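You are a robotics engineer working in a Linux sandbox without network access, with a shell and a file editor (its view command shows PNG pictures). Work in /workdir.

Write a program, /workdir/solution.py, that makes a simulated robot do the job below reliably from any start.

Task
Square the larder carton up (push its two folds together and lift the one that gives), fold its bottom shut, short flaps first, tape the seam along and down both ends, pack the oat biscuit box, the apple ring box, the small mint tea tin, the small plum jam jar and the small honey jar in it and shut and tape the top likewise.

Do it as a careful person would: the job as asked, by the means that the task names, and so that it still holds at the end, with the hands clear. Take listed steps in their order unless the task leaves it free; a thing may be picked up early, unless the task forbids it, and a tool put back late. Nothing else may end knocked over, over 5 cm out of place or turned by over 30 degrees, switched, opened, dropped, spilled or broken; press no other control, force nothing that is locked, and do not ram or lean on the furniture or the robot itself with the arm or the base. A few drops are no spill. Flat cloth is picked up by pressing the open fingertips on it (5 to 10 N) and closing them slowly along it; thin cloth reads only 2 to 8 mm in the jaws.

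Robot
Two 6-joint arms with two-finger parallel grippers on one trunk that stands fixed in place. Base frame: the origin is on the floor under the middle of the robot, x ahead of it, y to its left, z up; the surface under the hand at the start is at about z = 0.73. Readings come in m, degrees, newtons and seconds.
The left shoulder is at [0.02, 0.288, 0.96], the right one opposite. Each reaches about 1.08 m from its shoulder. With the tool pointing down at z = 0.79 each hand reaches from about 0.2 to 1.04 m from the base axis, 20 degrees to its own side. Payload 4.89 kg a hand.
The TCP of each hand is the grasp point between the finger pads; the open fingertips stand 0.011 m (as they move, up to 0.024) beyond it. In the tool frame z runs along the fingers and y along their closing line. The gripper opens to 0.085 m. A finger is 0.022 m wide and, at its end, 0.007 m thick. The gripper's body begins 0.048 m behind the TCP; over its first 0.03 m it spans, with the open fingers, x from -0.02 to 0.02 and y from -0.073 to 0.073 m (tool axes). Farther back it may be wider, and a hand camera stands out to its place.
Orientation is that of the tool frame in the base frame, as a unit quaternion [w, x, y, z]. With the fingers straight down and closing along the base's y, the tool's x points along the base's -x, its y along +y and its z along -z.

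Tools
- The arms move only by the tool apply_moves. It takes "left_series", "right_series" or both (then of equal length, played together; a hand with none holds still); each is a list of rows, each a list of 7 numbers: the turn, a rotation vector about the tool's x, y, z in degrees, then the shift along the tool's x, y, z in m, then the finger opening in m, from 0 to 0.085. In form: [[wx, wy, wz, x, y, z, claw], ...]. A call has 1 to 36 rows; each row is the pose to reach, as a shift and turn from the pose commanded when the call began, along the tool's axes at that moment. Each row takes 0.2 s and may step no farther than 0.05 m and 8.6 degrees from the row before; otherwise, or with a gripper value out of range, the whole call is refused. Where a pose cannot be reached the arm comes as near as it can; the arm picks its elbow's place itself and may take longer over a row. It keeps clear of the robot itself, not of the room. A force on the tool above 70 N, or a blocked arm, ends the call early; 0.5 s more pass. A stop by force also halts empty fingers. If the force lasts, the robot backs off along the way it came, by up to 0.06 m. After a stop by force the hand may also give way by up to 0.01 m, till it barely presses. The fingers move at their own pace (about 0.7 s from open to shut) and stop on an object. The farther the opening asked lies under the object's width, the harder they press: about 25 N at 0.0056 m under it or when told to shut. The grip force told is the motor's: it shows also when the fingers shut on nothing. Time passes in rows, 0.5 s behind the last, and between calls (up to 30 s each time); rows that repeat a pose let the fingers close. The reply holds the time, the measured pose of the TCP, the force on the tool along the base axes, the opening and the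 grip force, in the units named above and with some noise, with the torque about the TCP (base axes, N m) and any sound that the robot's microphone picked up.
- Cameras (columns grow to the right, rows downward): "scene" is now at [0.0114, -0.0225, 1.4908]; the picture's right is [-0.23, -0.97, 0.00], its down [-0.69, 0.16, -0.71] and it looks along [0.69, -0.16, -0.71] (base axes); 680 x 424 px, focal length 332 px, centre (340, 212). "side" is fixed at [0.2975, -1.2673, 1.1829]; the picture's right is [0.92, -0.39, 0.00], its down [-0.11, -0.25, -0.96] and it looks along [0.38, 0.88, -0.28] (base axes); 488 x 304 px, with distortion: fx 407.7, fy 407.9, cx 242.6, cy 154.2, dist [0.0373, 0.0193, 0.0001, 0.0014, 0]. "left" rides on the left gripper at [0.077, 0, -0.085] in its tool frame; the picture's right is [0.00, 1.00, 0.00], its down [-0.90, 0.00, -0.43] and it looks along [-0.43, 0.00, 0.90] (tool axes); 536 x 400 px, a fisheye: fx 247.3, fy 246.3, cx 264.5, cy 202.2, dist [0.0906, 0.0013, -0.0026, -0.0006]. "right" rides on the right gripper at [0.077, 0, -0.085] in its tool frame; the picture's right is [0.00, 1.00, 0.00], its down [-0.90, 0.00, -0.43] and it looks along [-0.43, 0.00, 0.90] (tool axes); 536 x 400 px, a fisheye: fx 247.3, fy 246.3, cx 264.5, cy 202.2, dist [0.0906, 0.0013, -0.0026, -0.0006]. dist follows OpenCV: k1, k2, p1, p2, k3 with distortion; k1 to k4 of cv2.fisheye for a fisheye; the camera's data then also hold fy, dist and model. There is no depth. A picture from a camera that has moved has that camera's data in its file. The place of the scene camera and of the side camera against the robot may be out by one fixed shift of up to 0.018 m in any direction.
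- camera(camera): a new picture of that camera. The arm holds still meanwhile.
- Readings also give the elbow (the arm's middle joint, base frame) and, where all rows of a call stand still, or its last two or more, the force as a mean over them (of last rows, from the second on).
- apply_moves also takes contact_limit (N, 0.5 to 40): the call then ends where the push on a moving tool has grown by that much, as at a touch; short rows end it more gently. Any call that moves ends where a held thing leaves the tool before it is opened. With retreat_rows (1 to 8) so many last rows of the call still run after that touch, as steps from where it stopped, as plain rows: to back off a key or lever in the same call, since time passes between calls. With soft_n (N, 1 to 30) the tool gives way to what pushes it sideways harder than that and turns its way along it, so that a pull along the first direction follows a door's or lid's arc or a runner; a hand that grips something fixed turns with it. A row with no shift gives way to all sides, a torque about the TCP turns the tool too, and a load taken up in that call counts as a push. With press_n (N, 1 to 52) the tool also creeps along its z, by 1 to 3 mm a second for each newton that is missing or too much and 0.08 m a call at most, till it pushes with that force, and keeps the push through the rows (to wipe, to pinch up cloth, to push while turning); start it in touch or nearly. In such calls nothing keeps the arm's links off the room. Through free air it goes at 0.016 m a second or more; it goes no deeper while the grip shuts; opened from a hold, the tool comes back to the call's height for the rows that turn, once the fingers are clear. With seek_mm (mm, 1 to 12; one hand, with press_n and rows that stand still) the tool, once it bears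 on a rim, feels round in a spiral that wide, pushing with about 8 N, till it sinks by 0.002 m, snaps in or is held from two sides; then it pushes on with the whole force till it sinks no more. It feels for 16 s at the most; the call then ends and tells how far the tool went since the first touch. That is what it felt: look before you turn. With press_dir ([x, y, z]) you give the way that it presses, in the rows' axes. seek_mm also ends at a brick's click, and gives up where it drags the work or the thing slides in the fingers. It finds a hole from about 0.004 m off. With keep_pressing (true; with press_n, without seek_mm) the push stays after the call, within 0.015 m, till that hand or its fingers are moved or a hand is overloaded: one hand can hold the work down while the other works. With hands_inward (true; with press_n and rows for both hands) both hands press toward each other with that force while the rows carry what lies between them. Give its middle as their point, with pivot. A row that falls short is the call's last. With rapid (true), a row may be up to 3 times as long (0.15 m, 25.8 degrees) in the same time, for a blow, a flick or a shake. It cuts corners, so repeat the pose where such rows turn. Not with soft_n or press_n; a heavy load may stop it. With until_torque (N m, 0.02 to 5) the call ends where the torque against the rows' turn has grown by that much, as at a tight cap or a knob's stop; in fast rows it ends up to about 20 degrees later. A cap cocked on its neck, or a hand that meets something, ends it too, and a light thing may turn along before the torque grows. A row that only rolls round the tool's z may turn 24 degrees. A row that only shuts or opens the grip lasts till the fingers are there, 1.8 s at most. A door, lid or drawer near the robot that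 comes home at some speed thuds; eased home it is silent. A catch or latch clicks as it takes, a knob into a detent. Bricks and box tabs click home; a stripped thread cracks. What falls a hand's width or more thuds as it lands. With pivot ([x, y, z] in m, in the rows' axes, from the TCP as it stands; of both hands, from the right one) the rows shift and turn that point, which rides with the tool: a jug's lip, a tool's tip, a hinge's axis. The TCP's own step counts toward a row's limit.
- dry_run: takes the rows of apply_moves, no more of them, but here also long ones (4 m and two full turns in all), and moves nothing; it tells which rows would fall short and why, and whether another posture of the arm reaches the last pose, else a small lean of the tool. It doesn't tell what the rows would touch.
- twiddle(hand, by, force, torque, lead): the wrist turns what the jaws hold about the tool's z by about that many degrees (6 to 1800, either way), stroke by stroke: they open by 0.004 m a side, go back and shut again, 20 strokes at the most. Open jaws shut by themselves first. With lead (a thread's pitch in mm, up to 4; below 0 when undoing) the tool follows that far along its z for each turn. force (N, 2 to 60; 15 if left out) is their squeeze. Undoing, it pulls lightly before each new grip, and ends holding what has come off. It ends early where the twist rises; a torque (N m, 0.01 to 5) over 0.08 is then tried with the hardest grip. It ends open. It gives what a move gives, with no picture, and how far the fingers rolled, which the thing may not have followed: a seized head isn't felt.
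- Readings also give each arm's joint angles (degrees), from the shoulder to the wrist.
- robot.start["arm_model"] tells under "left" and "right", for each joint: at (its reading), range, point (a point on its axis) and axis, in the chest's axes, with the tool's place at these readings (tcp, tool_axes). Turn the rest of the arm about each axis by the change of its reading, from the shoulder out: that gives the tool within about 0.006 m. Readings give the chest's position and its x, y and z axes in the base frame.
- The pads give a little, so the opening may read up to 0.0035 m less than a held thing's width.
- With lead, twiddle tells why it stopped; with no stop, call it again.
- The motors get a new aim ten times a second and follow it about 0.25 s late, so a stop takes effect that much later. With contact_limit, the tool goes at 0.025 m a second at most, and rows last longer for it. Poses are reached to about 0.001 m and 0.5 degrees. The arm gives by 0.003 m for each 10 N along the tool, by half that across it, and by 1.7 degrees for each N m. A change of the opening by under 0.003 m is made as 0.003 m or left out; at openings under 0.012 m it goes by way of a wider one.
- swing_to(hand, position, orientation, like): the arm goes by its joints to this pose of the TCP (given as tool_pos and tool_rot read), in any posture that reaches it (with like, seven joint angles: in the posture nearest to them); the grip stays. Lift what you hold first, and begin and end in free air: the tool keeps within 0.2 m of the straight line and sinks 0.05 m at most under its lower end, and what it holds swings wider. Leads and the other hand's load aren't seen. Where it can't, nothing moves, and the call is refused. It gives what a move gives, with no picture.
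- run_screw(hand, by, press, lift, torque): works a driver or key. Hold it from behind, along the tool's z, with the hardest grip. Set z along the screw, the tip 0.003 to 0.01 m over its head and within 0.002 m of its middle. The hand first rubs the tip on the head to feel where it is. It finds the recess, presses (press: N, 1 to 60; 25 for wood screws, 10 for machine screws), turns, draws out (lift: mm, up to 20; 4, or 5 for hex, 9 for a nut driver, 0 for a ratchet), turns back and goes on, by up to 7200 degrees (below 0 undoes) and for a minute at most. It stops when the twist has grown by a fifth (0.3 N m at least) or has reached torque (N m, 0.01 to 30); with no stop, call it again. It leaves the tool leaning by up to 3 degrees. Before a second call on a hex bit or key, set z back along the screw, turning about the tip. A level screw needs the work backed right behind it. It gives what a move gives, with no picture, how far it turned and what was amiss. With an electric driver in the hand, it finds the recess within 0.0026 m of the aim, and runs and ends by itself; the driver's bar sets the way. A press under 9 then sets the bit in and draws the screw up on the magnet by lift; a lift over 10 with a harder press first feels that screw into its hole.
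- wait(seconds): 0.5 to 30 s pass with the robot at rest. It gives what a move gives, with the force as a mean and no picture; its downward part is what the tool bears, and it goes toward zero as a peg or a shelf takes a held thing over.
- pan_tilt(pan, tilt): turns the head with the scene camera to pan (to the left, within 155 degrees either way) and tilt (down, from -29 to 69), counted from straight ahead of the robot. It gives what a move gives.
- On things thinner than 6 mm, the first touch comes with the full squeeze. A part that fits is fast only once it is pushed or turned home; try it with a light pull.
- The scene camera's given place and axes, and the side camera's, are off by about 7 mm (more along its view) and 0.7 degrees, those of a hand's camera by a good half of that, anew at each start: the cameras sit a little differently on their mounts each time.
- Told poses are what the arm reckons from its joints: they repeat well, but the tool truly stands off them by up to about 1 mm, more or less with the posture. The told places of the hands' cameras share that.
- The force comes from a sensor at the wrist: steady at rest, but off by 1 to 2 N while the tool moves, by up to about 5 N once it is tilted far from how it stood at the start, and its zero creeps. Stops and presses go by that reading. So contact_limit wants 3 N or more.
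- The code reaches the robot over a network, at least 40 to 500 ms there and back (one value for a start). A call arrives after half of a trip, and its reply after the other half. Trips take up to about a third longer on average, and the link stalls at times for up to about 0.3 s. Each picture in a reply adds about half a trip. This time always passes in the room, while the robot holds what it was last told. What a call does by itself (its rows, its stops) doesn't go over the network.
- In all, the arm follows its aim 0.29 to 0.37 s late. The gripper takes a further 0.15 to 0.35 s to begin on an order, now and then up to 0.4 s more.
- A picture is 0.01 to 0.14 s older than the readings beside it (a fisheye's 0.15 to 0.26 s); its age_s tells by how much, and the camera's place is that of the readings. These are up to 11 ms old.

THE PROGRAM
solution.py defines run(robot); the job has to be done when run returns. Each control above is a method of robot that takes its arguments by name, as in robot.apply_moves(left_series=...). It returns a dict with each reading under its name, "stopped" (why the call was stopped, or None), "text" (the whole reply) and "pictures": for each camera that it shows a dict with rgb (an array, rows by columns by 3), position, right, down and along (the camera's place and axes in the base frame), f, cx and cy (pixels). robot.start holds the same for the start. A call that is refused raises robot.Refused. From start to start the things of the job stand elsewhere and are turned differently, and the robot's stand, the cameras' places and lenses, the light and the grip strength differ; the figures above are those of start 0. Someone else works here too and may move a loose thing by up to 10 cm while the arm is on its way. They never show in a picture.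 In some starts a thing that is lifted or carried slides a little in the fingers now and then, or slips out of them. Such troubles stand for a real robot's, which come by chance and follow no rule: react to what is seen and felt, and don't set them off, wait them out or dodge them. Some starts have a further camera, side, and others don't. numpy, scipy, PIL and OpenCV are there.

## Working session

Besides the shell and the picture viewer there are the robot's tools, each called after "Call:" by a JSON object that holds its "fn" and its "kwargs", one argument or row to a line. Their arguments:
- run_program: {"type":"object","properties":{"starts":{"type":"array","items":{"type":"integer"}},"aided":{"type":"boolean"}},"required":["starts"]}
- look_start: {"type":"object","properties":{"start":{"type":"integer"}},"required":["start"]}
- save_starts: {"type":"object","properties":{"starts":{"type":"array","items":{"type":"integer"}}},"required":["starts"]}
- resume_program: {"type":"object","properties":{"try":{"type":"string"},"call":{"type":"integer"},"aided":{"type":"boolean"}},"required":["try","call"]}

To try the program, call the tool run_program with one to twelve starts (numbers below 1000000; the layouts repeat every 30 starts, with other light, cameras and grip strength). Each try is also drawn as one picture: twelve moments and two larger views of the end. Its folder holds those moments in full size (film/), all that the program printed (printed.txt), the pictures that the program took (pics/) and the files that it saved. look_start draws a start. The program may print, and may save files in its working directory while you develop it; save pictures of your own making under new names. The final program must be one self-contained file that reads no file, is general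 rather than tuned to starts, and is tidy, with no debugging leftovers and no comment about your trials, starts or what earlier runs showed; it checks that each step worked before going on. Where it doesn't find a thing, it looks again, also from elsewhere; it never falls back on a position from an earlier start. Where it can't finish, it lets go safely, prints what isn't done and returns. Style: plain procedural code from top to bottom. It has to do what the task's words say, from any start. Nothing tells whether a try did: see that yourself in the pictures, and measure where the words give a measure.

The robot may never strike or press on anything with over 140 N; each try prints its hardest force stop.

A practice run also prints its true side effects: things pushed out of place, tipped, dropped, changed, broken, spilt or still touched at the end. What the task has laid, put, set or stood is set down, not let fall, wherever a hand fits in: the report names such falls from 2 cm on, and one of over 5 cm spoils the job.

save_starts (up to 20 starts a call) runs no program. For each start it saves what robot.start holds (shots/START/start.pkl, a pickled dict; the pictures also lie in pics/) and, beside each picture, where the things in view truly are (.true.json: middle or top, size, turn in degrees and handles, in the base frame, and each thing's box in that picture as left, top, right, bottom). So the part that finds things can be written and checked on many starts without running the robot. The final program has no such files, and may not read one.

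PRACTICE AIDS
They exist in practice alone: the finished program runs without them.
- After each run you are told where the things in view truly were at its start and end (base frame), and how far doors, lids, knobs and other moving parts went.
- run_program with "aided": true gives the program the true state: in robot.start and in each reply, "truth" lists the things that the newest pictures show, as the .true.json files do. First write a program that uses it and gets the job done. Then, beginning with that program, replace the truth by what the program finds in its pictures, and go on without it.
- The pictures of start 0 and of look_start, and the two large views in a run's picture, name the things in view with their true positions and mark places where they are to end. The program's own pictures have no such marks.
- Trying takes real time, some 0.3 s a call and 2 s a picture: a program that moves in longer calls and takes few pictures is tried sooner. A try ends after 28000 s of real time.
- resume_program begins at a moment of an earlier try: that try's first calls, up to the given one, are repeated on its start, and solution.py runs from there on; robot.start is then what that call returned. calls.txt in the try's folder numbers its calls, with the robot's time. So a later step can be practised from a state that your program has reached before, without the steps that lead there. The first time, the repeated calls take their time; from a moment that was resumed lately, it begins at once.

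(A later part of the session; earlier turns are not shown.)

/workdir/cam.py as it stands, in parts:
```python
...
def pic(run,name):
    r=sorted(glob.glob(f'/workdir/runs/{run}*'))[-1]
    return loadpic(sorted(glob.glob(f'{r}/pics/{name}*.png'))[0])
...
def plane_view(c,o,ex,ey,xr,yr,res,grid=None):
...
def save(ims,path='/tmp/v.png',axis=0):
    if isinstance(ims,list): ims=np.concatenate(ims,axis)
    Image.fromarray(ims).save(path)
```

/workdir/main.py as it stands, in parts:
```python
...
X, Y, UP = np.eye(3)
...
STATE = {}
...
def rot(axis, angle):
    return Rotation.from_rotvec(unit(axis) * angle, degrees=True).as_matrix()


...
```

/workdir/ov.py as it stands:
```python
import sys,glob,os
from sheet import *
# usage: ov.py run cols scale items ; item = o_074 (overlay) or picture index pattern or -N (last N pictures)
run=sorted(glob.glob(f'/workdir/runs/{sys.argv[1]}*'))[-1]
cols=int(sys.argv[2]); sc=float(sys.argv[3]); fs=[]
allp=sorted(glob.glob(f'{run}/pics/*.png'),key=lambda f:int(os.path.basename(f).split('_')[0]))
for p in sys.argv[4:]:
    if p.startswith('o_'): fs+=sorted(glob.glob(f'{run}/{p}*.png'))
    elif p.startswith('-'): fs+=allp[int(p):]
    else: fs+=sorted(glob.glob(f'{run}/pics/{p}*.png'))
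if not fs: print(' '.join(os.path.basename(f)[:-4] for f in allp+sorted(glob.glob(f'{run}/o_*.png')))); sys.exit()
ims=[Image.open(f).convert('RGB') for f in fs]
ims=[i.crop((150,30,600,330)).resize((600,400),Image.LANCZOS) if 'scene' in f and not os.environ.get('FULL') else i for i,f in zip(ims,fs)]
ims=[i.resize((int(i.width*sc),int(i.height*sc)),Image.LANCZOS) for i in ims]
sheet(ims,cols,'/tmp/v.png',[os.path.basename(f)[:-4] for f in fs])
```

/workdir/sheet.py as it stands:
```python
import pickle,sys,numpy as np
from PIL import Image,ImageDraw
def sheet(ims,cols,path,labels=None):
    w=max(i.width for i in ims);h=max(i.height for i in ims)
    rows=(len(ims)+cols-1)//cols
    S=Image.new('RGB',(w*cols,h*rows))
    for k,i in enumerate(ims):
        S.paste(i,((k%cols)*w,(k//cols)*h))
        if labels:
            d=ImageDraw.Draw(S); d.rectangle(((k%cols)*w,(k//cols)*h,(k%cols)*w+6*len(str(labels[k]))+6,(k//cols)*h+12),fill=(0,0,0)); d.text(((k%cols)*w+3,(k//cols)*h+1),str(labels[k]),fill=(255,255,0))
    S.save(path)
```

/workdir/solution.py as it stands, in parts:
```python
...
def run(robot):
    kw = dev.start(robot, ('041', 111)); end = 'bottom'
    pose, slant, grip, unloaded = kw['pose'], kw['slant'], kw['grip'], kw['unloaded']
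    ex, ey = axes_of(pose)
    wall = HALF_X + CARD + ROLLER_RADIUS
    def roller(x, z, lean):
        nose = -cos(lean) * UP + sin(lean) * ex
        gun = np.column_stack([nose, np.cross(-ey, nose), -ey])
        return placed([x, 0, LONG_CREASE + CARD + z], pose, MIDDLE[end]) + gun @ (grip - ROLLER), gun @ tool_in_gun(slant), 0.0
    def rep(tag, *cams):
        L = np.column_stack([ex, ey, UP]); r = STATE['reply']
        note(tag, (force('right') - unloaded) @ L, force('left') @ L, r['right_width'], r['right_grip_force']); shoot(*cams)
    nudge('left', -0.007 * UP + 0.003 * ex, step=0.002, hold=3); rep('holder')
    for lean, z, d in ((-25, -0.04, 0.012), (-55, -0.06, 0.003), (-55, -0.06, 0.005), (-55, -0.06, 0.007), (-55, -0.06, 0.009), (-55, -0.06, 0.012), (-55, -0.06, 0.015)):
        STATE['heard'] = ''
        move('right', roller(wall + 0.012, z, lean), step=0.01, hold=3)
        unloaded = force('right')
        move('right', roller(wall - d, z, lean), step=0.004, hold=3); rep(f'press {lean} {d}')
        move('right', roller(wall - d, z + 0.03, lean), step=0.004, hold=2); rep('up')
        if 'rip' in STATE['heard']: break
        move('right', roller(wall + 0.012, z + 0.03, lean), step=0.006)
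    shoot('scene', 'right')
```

Call:
{"fn": "resume_program", "kwargs": {
  "try": "041_start0",
  "call": 111
}}

```text
start 0: the program ran to its end; ended at 406 s after 31 calls; force stops 0; side effects: lp carton back bottom is still touched; lp carton front bottom is still touched; lp gun is still touched; picture: runs/043_start0/film.png
truly, at the start (base frame, m): larder carton middle [0.722, -0.264, 0.732], turned -80.0 degrees; oat biscuit box middle [0.826, 0.016, 0.761], turned -95.0 degrees; larder carton inside top [0.678, -0.272, 0.808], turned -80.0 degrees; apple ring box middle [0.918, 0.03, 0.765], turned -95.0 degrees; small mint tea tin middle [0.835, 0.12, 0.774], turned -95.0 degrees; small plum jam jar middle [0.744, 0.114, 0.771], turned -95.0 degrees; small honey jar middle [0.736, 0.018, 0.771], turned -95.0 degrees; larder carton back bottom flap middle [0.661, -0.427, 0.741], turned to 0.0 degrees (shut 90.0, open 0.0); larder carton back wall middle [0.748, -0.411, 0.741], turned to 178.0 degrees (shut 90.0, open 0.0); larder carton right bottom flap middle [0.671, -0.461, 0.734], turned to -0.0 degrees (shut 90.0, open 0.0); larder carton front bottom flap middle [0.635, -0.279, 0.732], turned to 0.0 degrees (shut 90.0, open 0.0); larder carton left bottom flap middle [0.632, -0.244, 0.738], turned to 0.0 degrees (shut 90.0, open 0.0); larder carton right wall middle [0.755, -0.446, 0.734], turned to 2.0 degrees (shut 90.0, open 0.0); larder carton left wall middle [0.716, -0.229, 0.738], turned to 2.0 degrees (shut 90.0, open 0.0); larder carton back top flap middle [0.836, -0.396, 0.741], turned to 0.0 degrees (shut 90.0, open 0.0); larder carton right top flap middle [0.838, -0.431, 0.734], turned to -0.0 degrees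 (shut 90.0, open 0.0)
truly, at the end (base frame, m): larder carton middle [0.8, -0.169, 0.856], turned 133.0 degrees; oat biscuit box middle [0.826, 0.016, 0.761], turned -95.0 degrees; larder carton inside top [0.744, -0.221, 0.901], turned 133.0 degrees; apple ring box middle [0.918, 0.03, 0.765], turned -95.0 degrees; small mint tea tin middle [0.835, 0.12, 0.774], turned -95.0 degrees; small plum jam jar middle [0.744, 0.114, 0.771], turned -95.0 degrees; small honey jar middle [0.736, 0.018, 0.771], turned -95.0 degrees; larder carton right bottom flap middle [0.693, -0.168, 0.903], turned to 90.0 degrees (shut 90.0, open 0.0); larder carton back bottom flap middle [0.715, -0.247, 0.907], turned to 90.3 degrees (shut 90.0, open 0.0); blue tape gun middle [0.927, -0.436, 0.917], turned 135.0 degrees; larder carton right wall middle [0.667, -0.14, 0.856], turned to 89.6 degrees (shut 90.0, open 0.0); larder carton front bottom flap middle [0.772, -0.195, 0.907], turned to 90.3 degrees (shut 90.0, open 0.0); larder carton back wall middle [0.688, -0.274, 0.856], turned to 90.4 degrees (shut 90.0, open 0.0); larder carton left bottom flap middle [0.794, -0.275, 0.903], turned to 90.0 degrees (shut 90.0, open 0.0); larder carton right top flap middle [0.667, -0.14, 0.771], turned to -0.0 degrees (shut 90.0, open 0.0); larder carton back top flap middle [0.687, -0.274, 0.768], turned to -0.6 degrees (shut 90.0, open 0.0)
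truly, parts that move: larder carton back bottom flap turns from 90 (shut) to 0 (open) degrees: 0 at the start, 0 to 90.3 on the way, 90.3 at the end; larder carton back wall turns from 90 (shut) to 0 (open) degrees: 178 at the start, 90.3 to 178 on the way, 90.4 at the end; larder carton right bottom flap turns from 90 (shut) to 0 (open) degrees: -0 at the start, -0 to 90 on the way, 90 at the end; larder carton front bottom flap turns from 90 (shut) to 0 (open) degrees: 0 at the start, 0 to 90.3 on the way, 90.3 at the end; larder carton left bottom flap turns from 90 (shut) to 0 (open) degrees: 0 at the start, 0 to 90 on the way, 90 at the end; larder carton right wall turns from 90 (shut) to 0 (open) degrees: 2 at the start, 2 to 89.7 on the way, 89.6 at the end; larder carton left wall turns from 90 (shut) to 0 (open) degrees: 2 at the start, 2 to 2 on the way, 2 at the end; larder carton back top flap turns from 90 (shut) to 0 (open) degrees: 0 at the start, -0.6 to 0 on the way, -0.6 at the end
  #112 338s holder: [0.0668 0.2134 0] [-8.8 -1.2 25.7] 0.0221 24.6 
  #114 344s press -25 0.012: [6.4 0.0468 0.3] [-9.2 -1.4 25.8] 0.0224 24.9 
  #115 346s up: [5.8 -0.0355 0] [-9.0 -1.4 25.7] 0.0224 25.1 
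  #118 356s press -55 0.003: [3.7 0.2805 -0.7] [-8.3 -1.4 25.9] 0.0221 25.0 
  #119 358s up: [2.9 -0.0177 -1.1] [-8.4 -1.5 25.8] 0.0221 24.8 
  #122 364s press -55 0.005: [6.6 -0.02 -0.2] [-8.5 -1.4 26.0] 0.0221 24.9 
  #123 367s up: [5.8 -0.7425 -1.5] [-8.2 -1.4 25.9] 0.0221 24.6 
  #126 373s press -55 0.007: [10.5 0.1217 1.9] [-8.2 -1.5 26.1] 0.0221 25.1 
  #127 376s up: [8.3 -0.3438 -0.4] [-8.4 -1.5 25.9] 0.0224 24.6 
  #130 382s press -55 0.009: [11.8 -0.1378 0.1] [-8.0 -1.7 26.0] 0.0224 24.9 
  #131 385s up: [9.9 0.1808 -1.7] [-8.2 -1.8 25.7] 0.0228 25.0 
  #134 391s press -55 0.012: [15.7 0.1453 2.1] [-8.2 -1.6 26.2] 0.0228 24.5 
  #135 394s up: [8.7 -0.336 -1.0] [-8.0 -1.6 26.0] 0.0241 24.6 
  #138 400s press -55 0.015: [15.7 0.7109 0.6] [-8.2 -1.6 26.3] 0.0241 24.0 
  #139 403s up: [8.8 -0.4749 -1.8] [-7.7 -1.5 26.3] 0.0251 24.4
```

```bash
cd /workdir && python3 ov.py 028 3 1; python3 ov.py 027 3 1; python3 ov.py 013 3 1; cat runs/014_start41/printed.txt | cut -c1-220 | tail -20
```

```text
187_left 189_left 190_scene 192_left 193_scene 195_left 196_scene 198_scene 199_left 201_scene 202_left 203_right 205_scene
147_scene 151_scene 153_scene 154_left 163_right 167_right 168_side 170_side 171_right 173_scene 174_side 175_right 178_scene 180_scene 181_side 182_right 183_left
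024_side 032_side 037_side 043_side 044_right 045_scene 051_side 056_side 057_right 063_side 064_left 065_scene
lift [1.5, -0.5, -5.2] [0.2, -0.09, 0.0] 0.022
gun in hand: theta 40.9 grip [-53.1 -17.3  -2.5] dy -16.8
--- 60 0.016 0.04 [0.8, -0.1, -5.3] [0.16, -0.14, 0.01] 0.022
press [2.0, 0.1, 3.7] [-1.07, -0.21, 0.09] 0.022
run [1.3, -1.9, 2.4] [-1.15, -0.17, 0.04] 0.0224
run [0.7, -1.6, 2.9] [-1.27, -0.22, 0.08] 0.0224
lift [0.6, -0.6, -5.5] [0.16, -0.19, 0.08] 0.022
gun in hand: theta 40.3 grip [-53.2 -18.1  -2.2] dy -17.7
--- -30 0.006 0.04 [1.9, -1.3, -3.5] [-0.01, 0.15, 0.27] 0.022
press [1.8, -2.4, -2.9] [0.03, 0.2, 0.39] 0.022
run [1.9, -2.1, -3.4] [0.03, 0.14, 0.38] 0.022
run [0.6, -4.7, -3.5] [-0.35, 0.3, 0.53] 0.022
lift [1.5, -1.6, -3.5] [0.01, 0.12, 0.27] 0.022
gun in hand: theta 33.9 grip [-57.  -18.3  -6.6] dy -18.7
--- 20 0.005 -0.04 [0.7, -0.9, -4.8] [0.21, -0.11, 0.14] 0.022
press [1.4, -0.6, -0.3] [0.1, 0.02, 0.11] 0.022
run [0.8, -0.9, -4.8] [0.12, -0.09, 0.09] 0.022
run [0.8, -0.4, -4.7] [0.18, -0.1, 0.06] 0.022
lift [1.0, -0.6, -4.3] [0.21, -0.03, 0.09] 0.022
gun in hand: theta 33.4 grip [-56.8 -17.6  -6.7] dy -18.2
```

```bash
cd /workdir && python3 - <<'EOF'
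from PIL import Image
import json
ims=[]
for n in ('168_side','170_side','174_side','181_side'):
    im=Image.open(f'runs/027_start6/pics/{n}.png').convert('RGB'); ims.append(im)
print(ims[0].size)
W=Image.new('RGB',(1600,1000))
for i,im in enumerate(ims):
    W.paste(im.crop((130,60,330,185)).resize((800,500),Image.LANCZOS),((i%2)*800,(i//2)*500))
W.save('/tmp/v.png')
EOF
```

```text
(488, 304)
```

View /tmp/v.png

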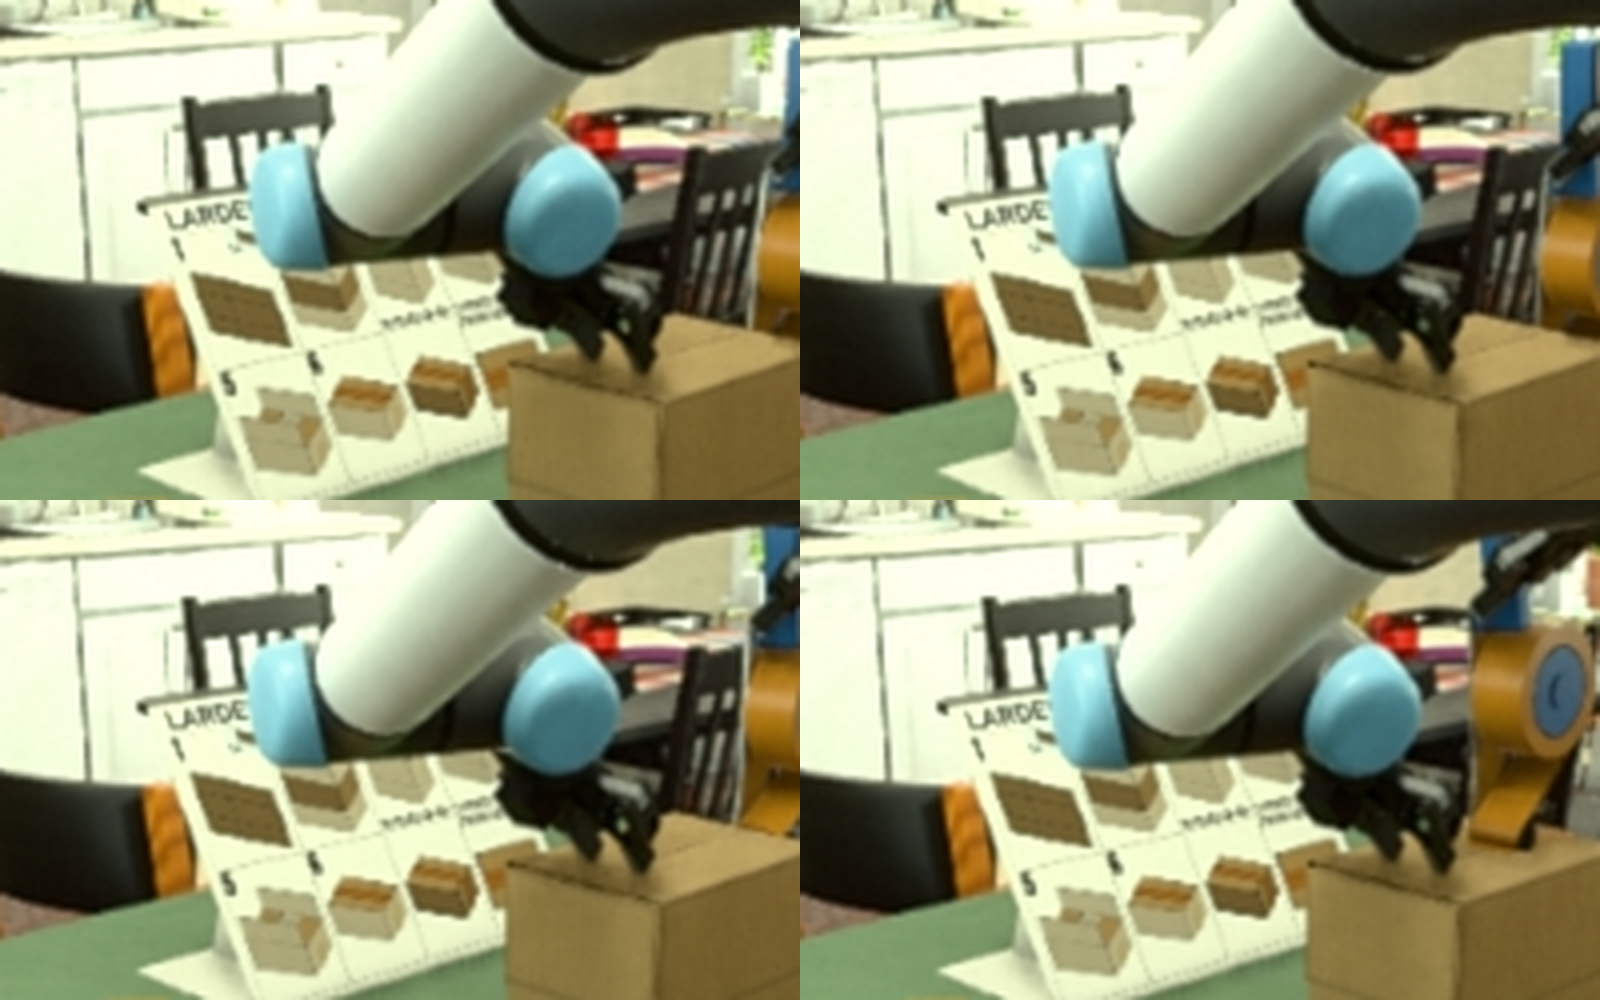

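```bash
cd /workdir && python3 - <<'EOF'
from PIL import Image
ims=[Image.open(f'runs/027_start6/pics/{n}.png').convert('RGB').crop((250,70,410,210)).resize((560,490),Image.LANCZOS) for n in ('170_side','174_side','181_side')]
W=Image.new('RGB',(1680,490))
for i,im in enumerate(ims): W.paste(im,(i*560,0))
W.save('/tmp/v.png')
EOF
```

```text
(no output)
```

View /tmp/v.png

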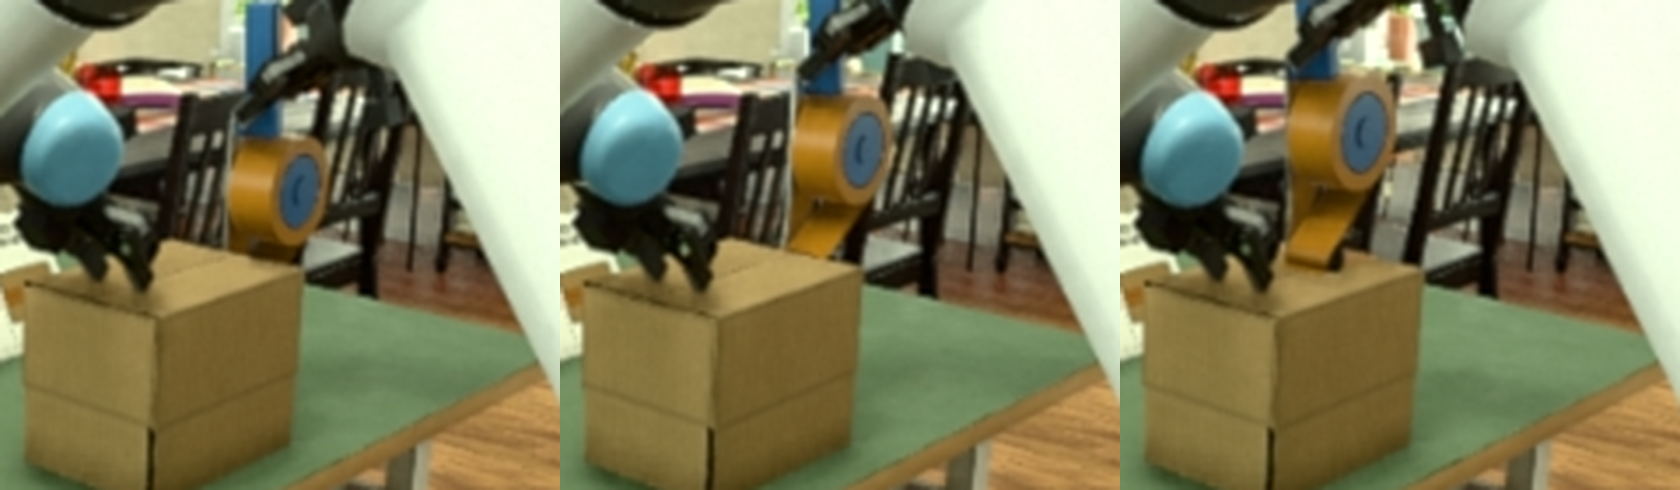

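```bash
cd /workdir && python3 ov.py 028 3 1 199 202 203 198 201 205; cat runs/028_start6/printed.txt | cut -c1-200 | tail -22; cat runs/040_start0/printed.txt | cut -c1-200 | head -40
```

```text
[0.03] l F=[0.4, 2.3, 15.2] e=[0.0, 0.0, 0.0] r F=[0.9, 1.1, -6.6] e=[0.5, -0.2, -4.9]
<> bbf=90 bw=90 fbf=90 ftf=1 lbf=90 ltf=-0 lw=90 rbf=90 ([0.627, -0.188, 0.856], -90.0, 90)
[0.06] l F=[0.2, 2.5, 15.6] e=[0.0, 0.0, 0.0] r F=[0.9, 1.3, -7.4] e=[0.9, -0.5, -5.4]
<> bbf=90 bw=90 fbf=90 ftf=1 lbf=90 ltf=-0 lw=90 rbf=90 ([0.627, -0.188, 0.856], -90.0, 90)
[0.12] l F=[0.6, 2.2, 15.5] e=[0.0, 0.0, 0.0] r F=[0.5, 0.9, -7.1] e=[1.2, -0.6, -5.4] heard: snap
<> bbf=90 bw=90 fbf=90 ftf=1 lbf=90 ltf=-0 lw=90 rbf=90 ([0.627, -0.188, 0.856], -90.0, 90)
stopped: stopped in row 4 (left hand): the held thing left the tool; the commanded pose is now the measured one
[off] l F=[0.5, 0.0, 0.0] e=[0.0, 0.0, 0.0] r F=[0.5, 0.9, -7.2] e=[1.6, -0.7, -5.7]
<> bbf=90 bw=90 fbf=90 lbf=90 ltf=-0 lw=90 rbf=90 rw=90 ([0.627, -0.188, 0.856], -90.0, 90)
[away] l F=[0.6, 0.3, -0.2] e=[0.1, -0.1, 0.3] r F=[0.2, 1.1, -6.4] e=[3.5, -1.0, -7.1]
<> bbf=90 bw=90 fbf=90 lbf=90 ltf=-0 lw=90 rbf=90 rw=90 ([0.627, -0.188, 0.856], -90.0, 90)
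<> bbf=90 bw=90 fbf=90 lbf=90 ltf=-0 lw=90 rbf=90 rw=90 ([0.627, -0.188, 0.856], -90.0, 90)
  #152 419s in hand: 38.3 [-48.4 -17.8 4.3] 0.7335 
  #156 440s gun down: [-1.0 0.5 -2.4] 
== returned (call 158, 444s, cpu 1)
== looked (call 168, 473s, cpu 2)
```

View /tmp/v.png

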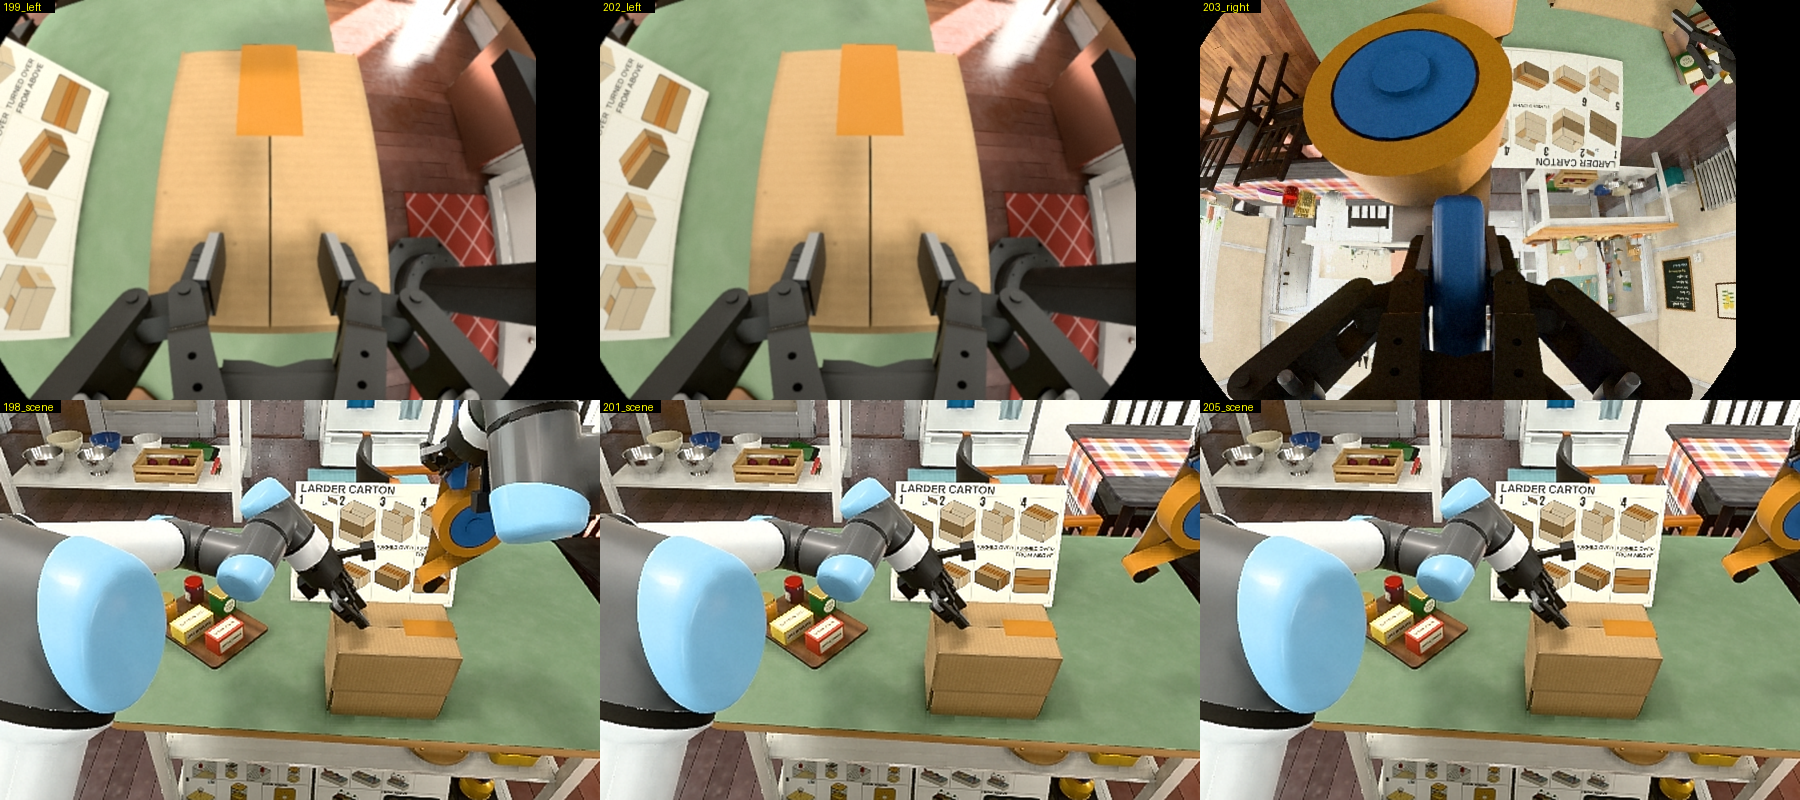

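```bash
cd /workdir && python3 - <<'EOF'
s=open('solution.py').read()
a=s.index("    for lean, z, d in"); b=s.index("        STATE['heard'] = ''")
s=s[:a]+"    for lean, z, d in ((-55, -0.035, 0.008), (-55, -0.05, 0.008), (-75, -0.035, 0.005), (-40, -0.04, 0.011), (0, -0.04, 0.02)):\n"+s[b:]
s=s.replace("z + 0.03,","z + 0.028,")
open('solution.py','w').write(s)
EOF
```

```text
(no output)
```

Call:
{"fn": "resume_program", "kwargs": {
  "try": "041_start0",
  "call": 111
}}

```text
start 0: the program crashed; ended at 350 s after 5 calls; force stops 0; side effects: lp carton back bottom is still touched; lp carton front bottom is still touched; lp gun is still touched; picture: runs/044_start0/film.png
truly, at the start (base frame, m): larder carton middle [0.722, -0.264, 0.732], turned -80.0 degrees; oat biscuit box middle [0.826, 0.016, 0.761], turned -95.0 degrees; larder carton inside top [0.678, -0.272, 0.808], turned -80.0 degrees; apple ring box middle [0.918, 0.03, 0.765], turned -95.0 degrees; small mint tea tin middle [0.835, 0.12, 0.774], turned -95.0 degrees; small plum jam jar middle [0.744, 0.114, 0.771], turned -95.0 degrees; small honey jar middle [0.736, 0.018, 0.771], turned -95.0 degrees; larder carton back bottom flap middle [0.661, -0.427, 0.741], turned to 0.0 degrees (shut 90.0, open 0.0); larder carton back wall middle [0.748, -0.411, 0.741], turned to 178.0 degrees (shut 90.0, open 0.0); larder carton right bottom flap middle [0.671, -0.461, 0.734], turned to -0.0 degrees (shut 90.0, open 0.0); larder carton front bottom flap middle [0.635, -0.279, 0.732], turned to 0.0 degrees (shut 90.0, open 0.0); larder carton left bottom flap middle [0.632, -0.244, 0.738], turned to 0.0 degrees (shut 90.0, open 0.0); larder carton right wall middle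 [0.755, -0.446, 0.734], turned to 2.0 degrees (shut 90.0, open 0.0); larder carton left wall middle [0.716, -0.229, 0.738], turned to 2.0 degrees (shut 90.0, open 0.0); larder carton back top flap middle [0.836, -0.396, 0.741], turned to 0.0 degrees (shut 90.0, open 0.0); larder carton right top flap middle [0.838, -0.431, 0.734], turned to -0.0 degrees (shut 90.0, open 0.0)
truly, at the end (base frame, m): larder carton middle [0.8, -0.169, 0.856], turned 133.0 degrees; oat biscuit box middle [0.826, 0.016, 0.761], turned -95.0 degrees; larder carton inside top [0.744, -0.221, 0.901], turned 133.0 degrees; apple ring box middle [0.918, 0.03, 0.765], turned -95.0 degrees; small mint tea tin middle [0.835, 0.12, 0.774], turned -95.0 degrees; small plum jam jar middle [0.744, 0.114, 0.771], turned -95.0 degrees; small honey jar middle [0.736, 0.018, 0.771], turned -95.0 degrees; larder carton right bottom flap middle [0.693, -0.167, 0.903], turned to 90.0 degrees (shut 90.0, open 0.0); larder carton back bottom flap middle [0.715, -0.247, 0.907], turned to 90.3 degrees (shut 90.0, open 0.0); blue tape gun middle [0.923, -0.432, 0.94], turned 135.0 degrees; larder carton right wall middle [0.667, -0.14, 0.856], turned to 89.7 degrees (shut 90.0, open 0.0); larder carton front bottom flap middle [0.772, -0.195, 0.907], turned to 90.3 degrees (shut 90.0, open 0.0); larder carton back wall middle [0.687, -0.273, 0.856], turned to 90.3 degrees (shut 90.0, open 0.0); larder carton left bottom flap middle [0.794, -0.275, 0.903], turned to 90.0 degrees (shut 90.0, open 0.0); larder carton right top flap middle [0.667, -0.139, 0.771], turned to -0.0 degrees (shut 90.0, open 0.0); larder carton back top flap middle [0.687, -0.274, 0.768], turned to -0.6 degrees (shut 90.0, open 0.0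)
truly, parts that move: larder carton back bottom flap turns from 90 (shut) to 0 (open) degrees: 0 at the start, 0 to 90.3 on the way, 90.3 at the end; larder carton back wall turns from 90 (shut) to 0 (open) degrees: 178 at the start, 90.3 to 178 on the way, 90.3 at the end; larder carton right bottom flap turns from 90 (shut) to 0 (open) degrees: -0 at the start, -0 to 90 on the way, 90 at the end; larder carton front bottom flap turns from 90 (shut) to 0 (open) degrees: 0 at the start, 0 to 90.3 on the way, 90.3 at the end; larder carton left bottom flap turns from 90 (shut) to 0 (open) degrees: 0 at the start, 0 to 90 on the way, 90 at the end; larder carton right wall turns from 90 (shut) to 0 (open) degrees: 2 at the start, 2 to 89.7 on the way, 89.7 at the end; larder carton left wall turns from 90 (shut) to 0 (open) degrees: 2 at the start, 2 to 2 on the way, 2 at the end; larder carton back top flap turns from 90 (shut) to 0 (open) degrees: 0 at the start, -0.6 to 0 on the way, -0.6 at the end
  #112 338s holder: [0.0668 0.2134 0] [-8.8 -1.2 25.7] 0.0221 24.6 
  #114 345s press -55 0.008: [10.6 0.1937 1.2] [-6.8 -1.7 26.2] 0.0221 24.8 
  #115 348s up: [8.1 -0.0636 -1.3] [-7.0 -1.5 25.9] 0.0224 24.6 
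Traceback (most recent call last):
  File "solution.py", line 27, in run
    move('right', roller(wall + 0.012, z + 0.028, lean), step=0.006)
    ~~~~^^^^^^^^^^^^^^^^^^^^^^^^^^^^^^^^^^^^^^^^^^^^^^^^^^^^^^^^^^^^
  File "/workdir/main.py", line 208, in move
    return play([{hand: aim} for aim in aims], **options)
  File "/workdir/main.py", line 201, in play
    raise Failed(stop)
main.Failed: the right hand cannot reach
```

```bash
cd /workdir && python3 ov.py 041 1 1; cat cam.py | head -60; python3 - <<'EOF'
import sys; sys.path.insert(0,'/workdir')
from cam import *
import glob
from main import rot, UP
print(sorted(glob.glob('runs/041_start0/pics/*')))
EOF
```

```text
130_right 138_right 142_right 147_right o_096_carton o_102_gun o_106_in_hand o_110_in_hand
import numpy as np, cv2, json, glob
from PIL import Image
A=np.array
def loadpic(path):
    d=json.load(open(path.replace('.png','.json')))
    d={k:(A(v) if isinstance(v,list) else v) for k,v in d.items()}
    d['rgb']=np.array(Image.open(path).convert('RGB')); return d
def pic(run,name):
    r=sorted(glob.glob(f'/workdir/runs/{run}*'))[-1]
    return loadpic(sorted(glob.glob(f'{r}/pics/{name}*.png'))[0])
def project(c,P):
    P=np.asarray(P,float); q=(P-c['position'])@np.column_stack([c['right'],c['down'],c['along']])
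    x,y,z=q[...,0],q[...,1],q[...,2]
    fy=c.get('fy',c['f'])
    if c.get('model')=='fisheye':
        r=np.hypot(x,y)+1e-12; t=np.arctan2(r,z); k=c['dist']; t2=t*t
        s=t*(1+t2*(k[0]+t2*(k[1]+t2*(k[2]+t2*k[3]))))/r
        u,v=x*s,y*s
    else:
        u,v=x/z,y/z
        if 'dist' in c:
            k=c['dist']; r2=u*u+v*v; f=1+k[0]*r2+k[1]*r2*r2+k[4]*r2**3
            u,v=u*f+2*k[2]*u*v+k[3]*(r2+2*u*u),v*f+k[2]*(r2+2*v*v)+2*k[3]*u*v
    return np.stack([c['cx']+c['f']*u,c['cy']+fy*v],-1)
def ray(c,uv):
    uv=np.asarray(uv,float); u=(uv[...,0]-c['cx'])/c['f']; v=(uv[...,1]-c['cy'])/c.get('fy',c['f'])
    if c.get('model')=='fisheye':
        rd=np.hypot(u,v)+1e-12; t=rd.copy(); k=c['dist']
        for _ in range(12):
            t2=t*t; t=rd/(1+t2*(k[0]+t2*(k[1]+t2*(k[2]+t2*k[3]))))
        d=np.stack([u/rd*np.sin(t),v/rd*np.sin(t),np.cos(t)],-1)
    else:
        d=np.stack([u,v,np.ones_like(u)],-1); d/=np.linalg.norm(d,axis=-1,keepdims=True)
    return d@np.vstack([c['right'],c['down'],c['along']])
def plane_view(c,o,ex,ey,xr,yr,res,grid=None):
    xs=np.arange(xr[0],xr[1],res); ys=np.arange(yr[1],yr[0],-res)
    P=A(o)+xs[None,:,None]*A(ex)+ys[:,None,None]*A(ey)
    uv=project(c,P).astype(np.float32)
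    im=cv2.remap(c['rgb'],uv[...,0],uv[...,1],cv2.INTER_CUBIC)
    if grid:
        ov=im.copy()
        for g in np.arange(np.ceil(xr[0]/grid),xr[1]/grid):
            x=int(round((g*grid-xr[0])/res)); cv2.line(ov,(x,0),(x,im.shape[0]),(255,255,255),1)
            if g%2==0: cv2.putText(im,f'{g*grid*1000:.0f}',(x+2,12),0,0.4,(0,0,0),1); cv2.putText(ov,f'{g*grid*1000:.0f}',(x+2,12),0,0.4,(0,0,0),1)
        for g in np.arange(np.ceil(yr[0]/grid),yr[1]/grid):
            y=int(round((yr[1]-g*grid)/res)); cv2.line(ov,(0,y),(im.shape[1],y),(255,255,255),1)
            if g%2==0: cv2.putText(im,f'{g*grid*1000:.0f}',(2,y-2),0,0.4,(0,0,0),1); cv2.putText(ov,f'{g*grid*1000:.0f}',(2,y-2),0,0.4,(0,0,0),1)
        im=cv2.addWeighted(im,0.7,ov,0.3,0)
    return im
def save(ims,path='/tmp/v.png',axis=0):
    if isinstance(ims,list): ims=np.concatenate(ims,axis)
    Image.fromarray(ims).save(path)
['runs/041_start0/pics/130_right.json', 'runs/041_start0/pics/130_right.png', 'runs/041_start0/pics/138_right.json', 'runs/041_start0/pics/138_right.png', 'runs/041_start0/pics/142_right.json', 'runs/041_start0/pics/142_right.png', 'runs/041_start0/pics/147_right.json', 'runs/041_start0/pics/147_right.png']
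```

```bash
cd /workdir && python3 - <<'EOF'
from PIL import Image
a=Image.open('runs/041_start0/pics/138_right.png').convert('RGB').crop((130,40,400,340)).resize((810,900),Image.LANCZOS)
b=Image.open('runs/042_start0/pics/152_right.png').convert('RGB').crop((0,0,240,250)).resize((864,900),Image.LANCZOS)
W=Image.new('RGB',(1680,900)); W.paste(a,(0,0)); W.paste(b,(812,0)); W.save('/tmp/v.png')
EOF
```

```text
(no output)
```

View /tmp/v.png

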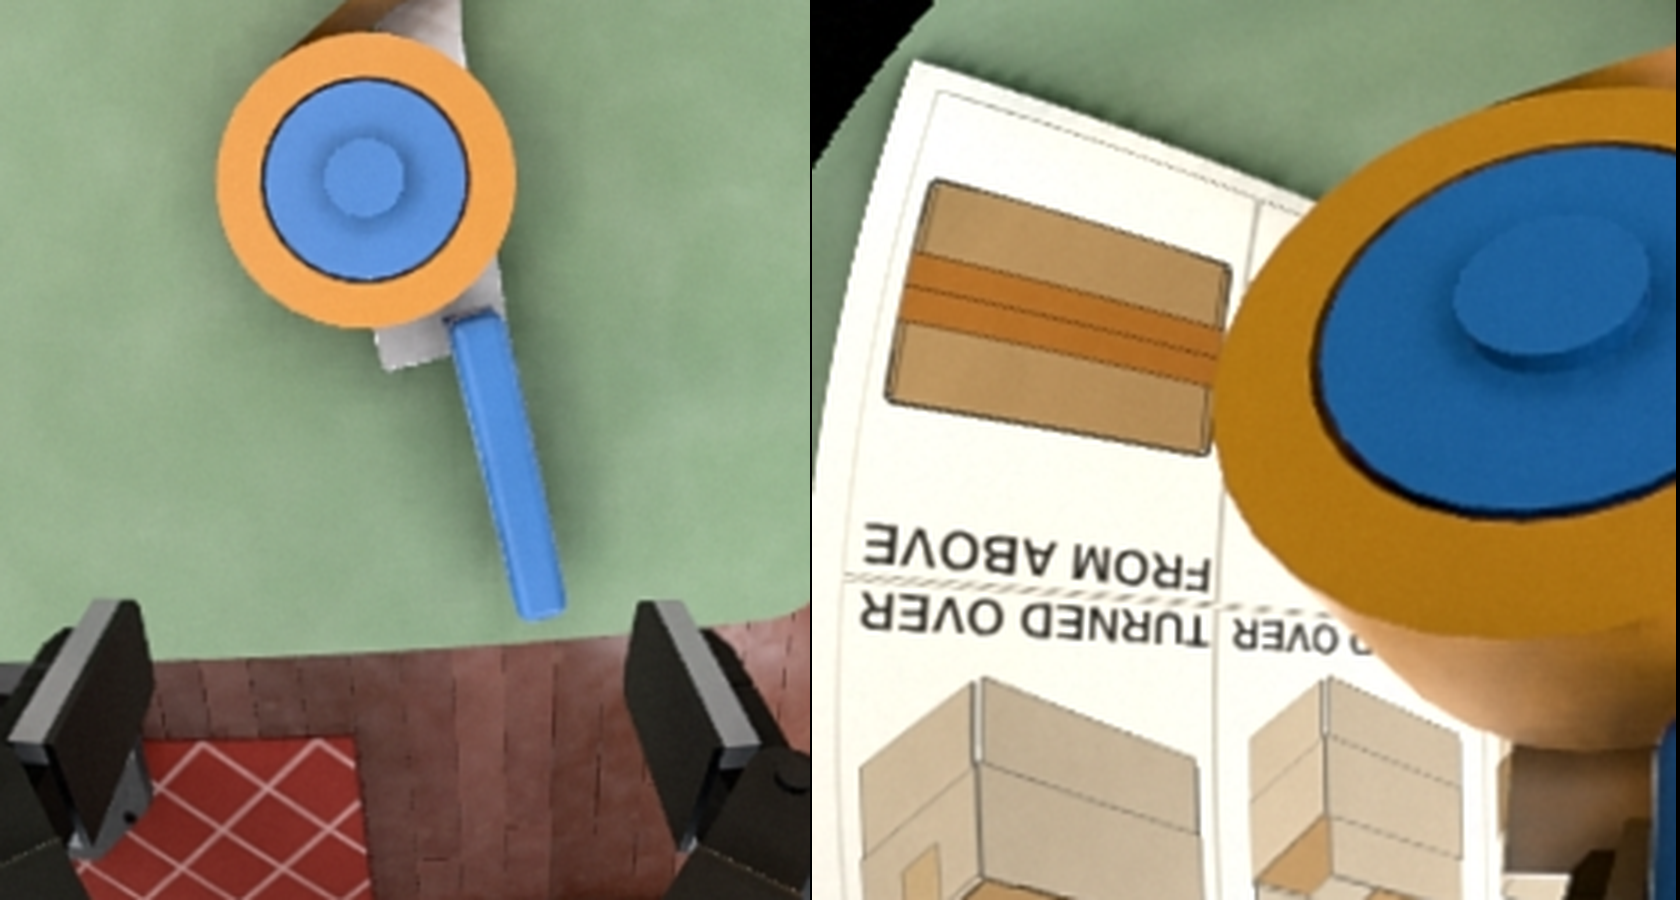

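```bash
cd /workdir && python3 - <<'EOF'
from cam import *
from main import rot, UP
c=pic('041','138'); pose=[0.7562,-0.7298,11.1]; ex,ey=rot(UP,pose[2]).T[:2]
a=plane_view(c,[pose[0],pose[1],0.733],ex,ey,(0.04,0.19),(-0.09,0.04),0.00018,0.01)
b=plane_view(c,[pose[0],pose[1],0.783],ex,ey,(0.04,0.19),(-0.09,0.04),0.00018,0.01)
save([a,b],axis=1); print(c['position'])
EOF
```

```text
[ 0.7494 -0.7225  1.0509]
```

View /tmp/v.png

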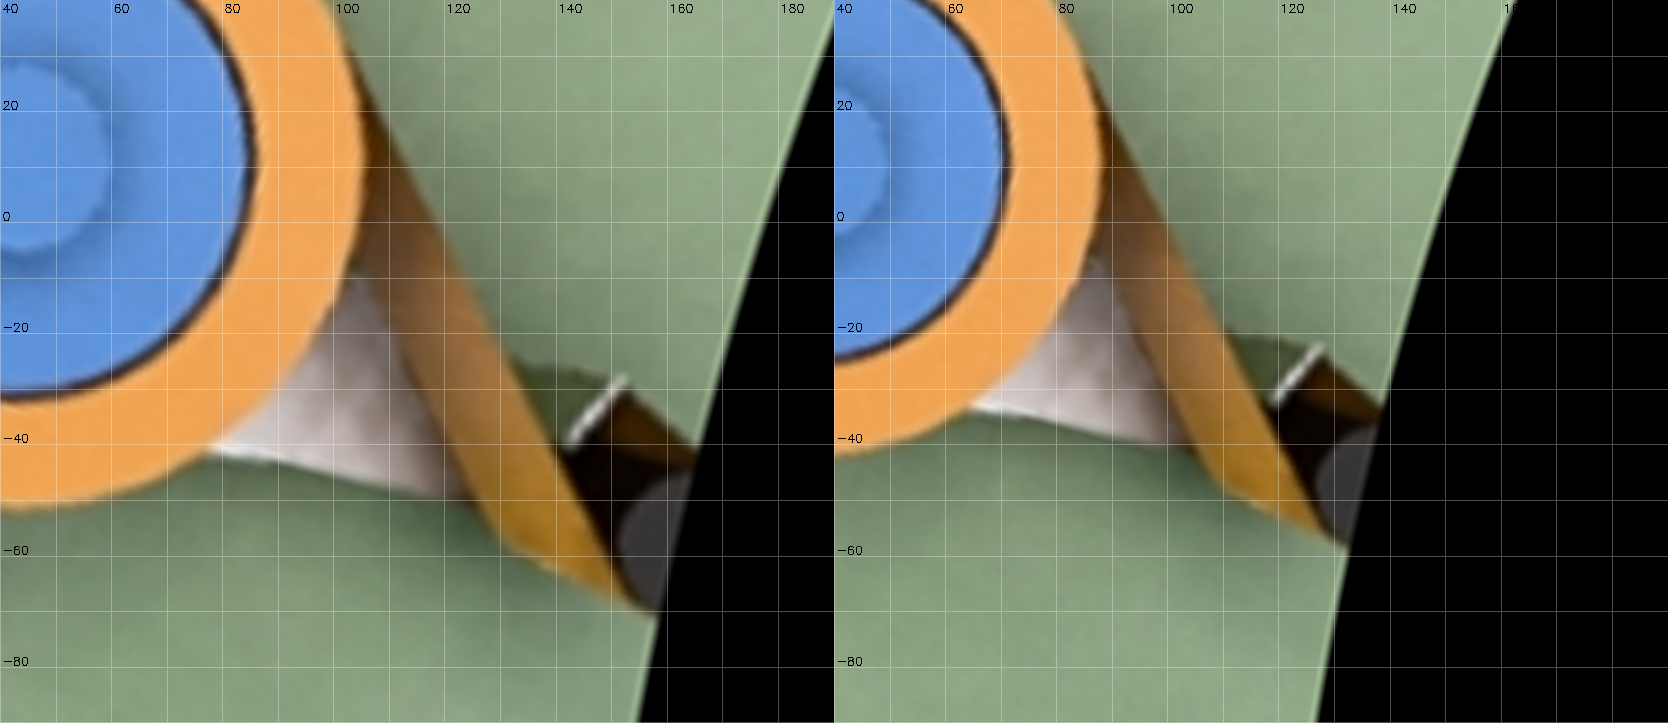

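```bash
cd /workdir && ls runs/013_start41 runs/015_start41; for r in 013 014 015; do ls runs/${r}_start41/*.py 2>/dev/null; done; python3 ov.py 013 3 0.9 044 045 057 064 065 063
```

```text
runs/013_start41:
calls.txt
film
film.png
pics
printed.txt
solution.py

runs/015_start41:
calls.txt
film
film.png
pics
printed.txt
solution.py
runs/013_start41/solution.py
runs/014_start41/solution.py
runs/015_start41/solution.py
```

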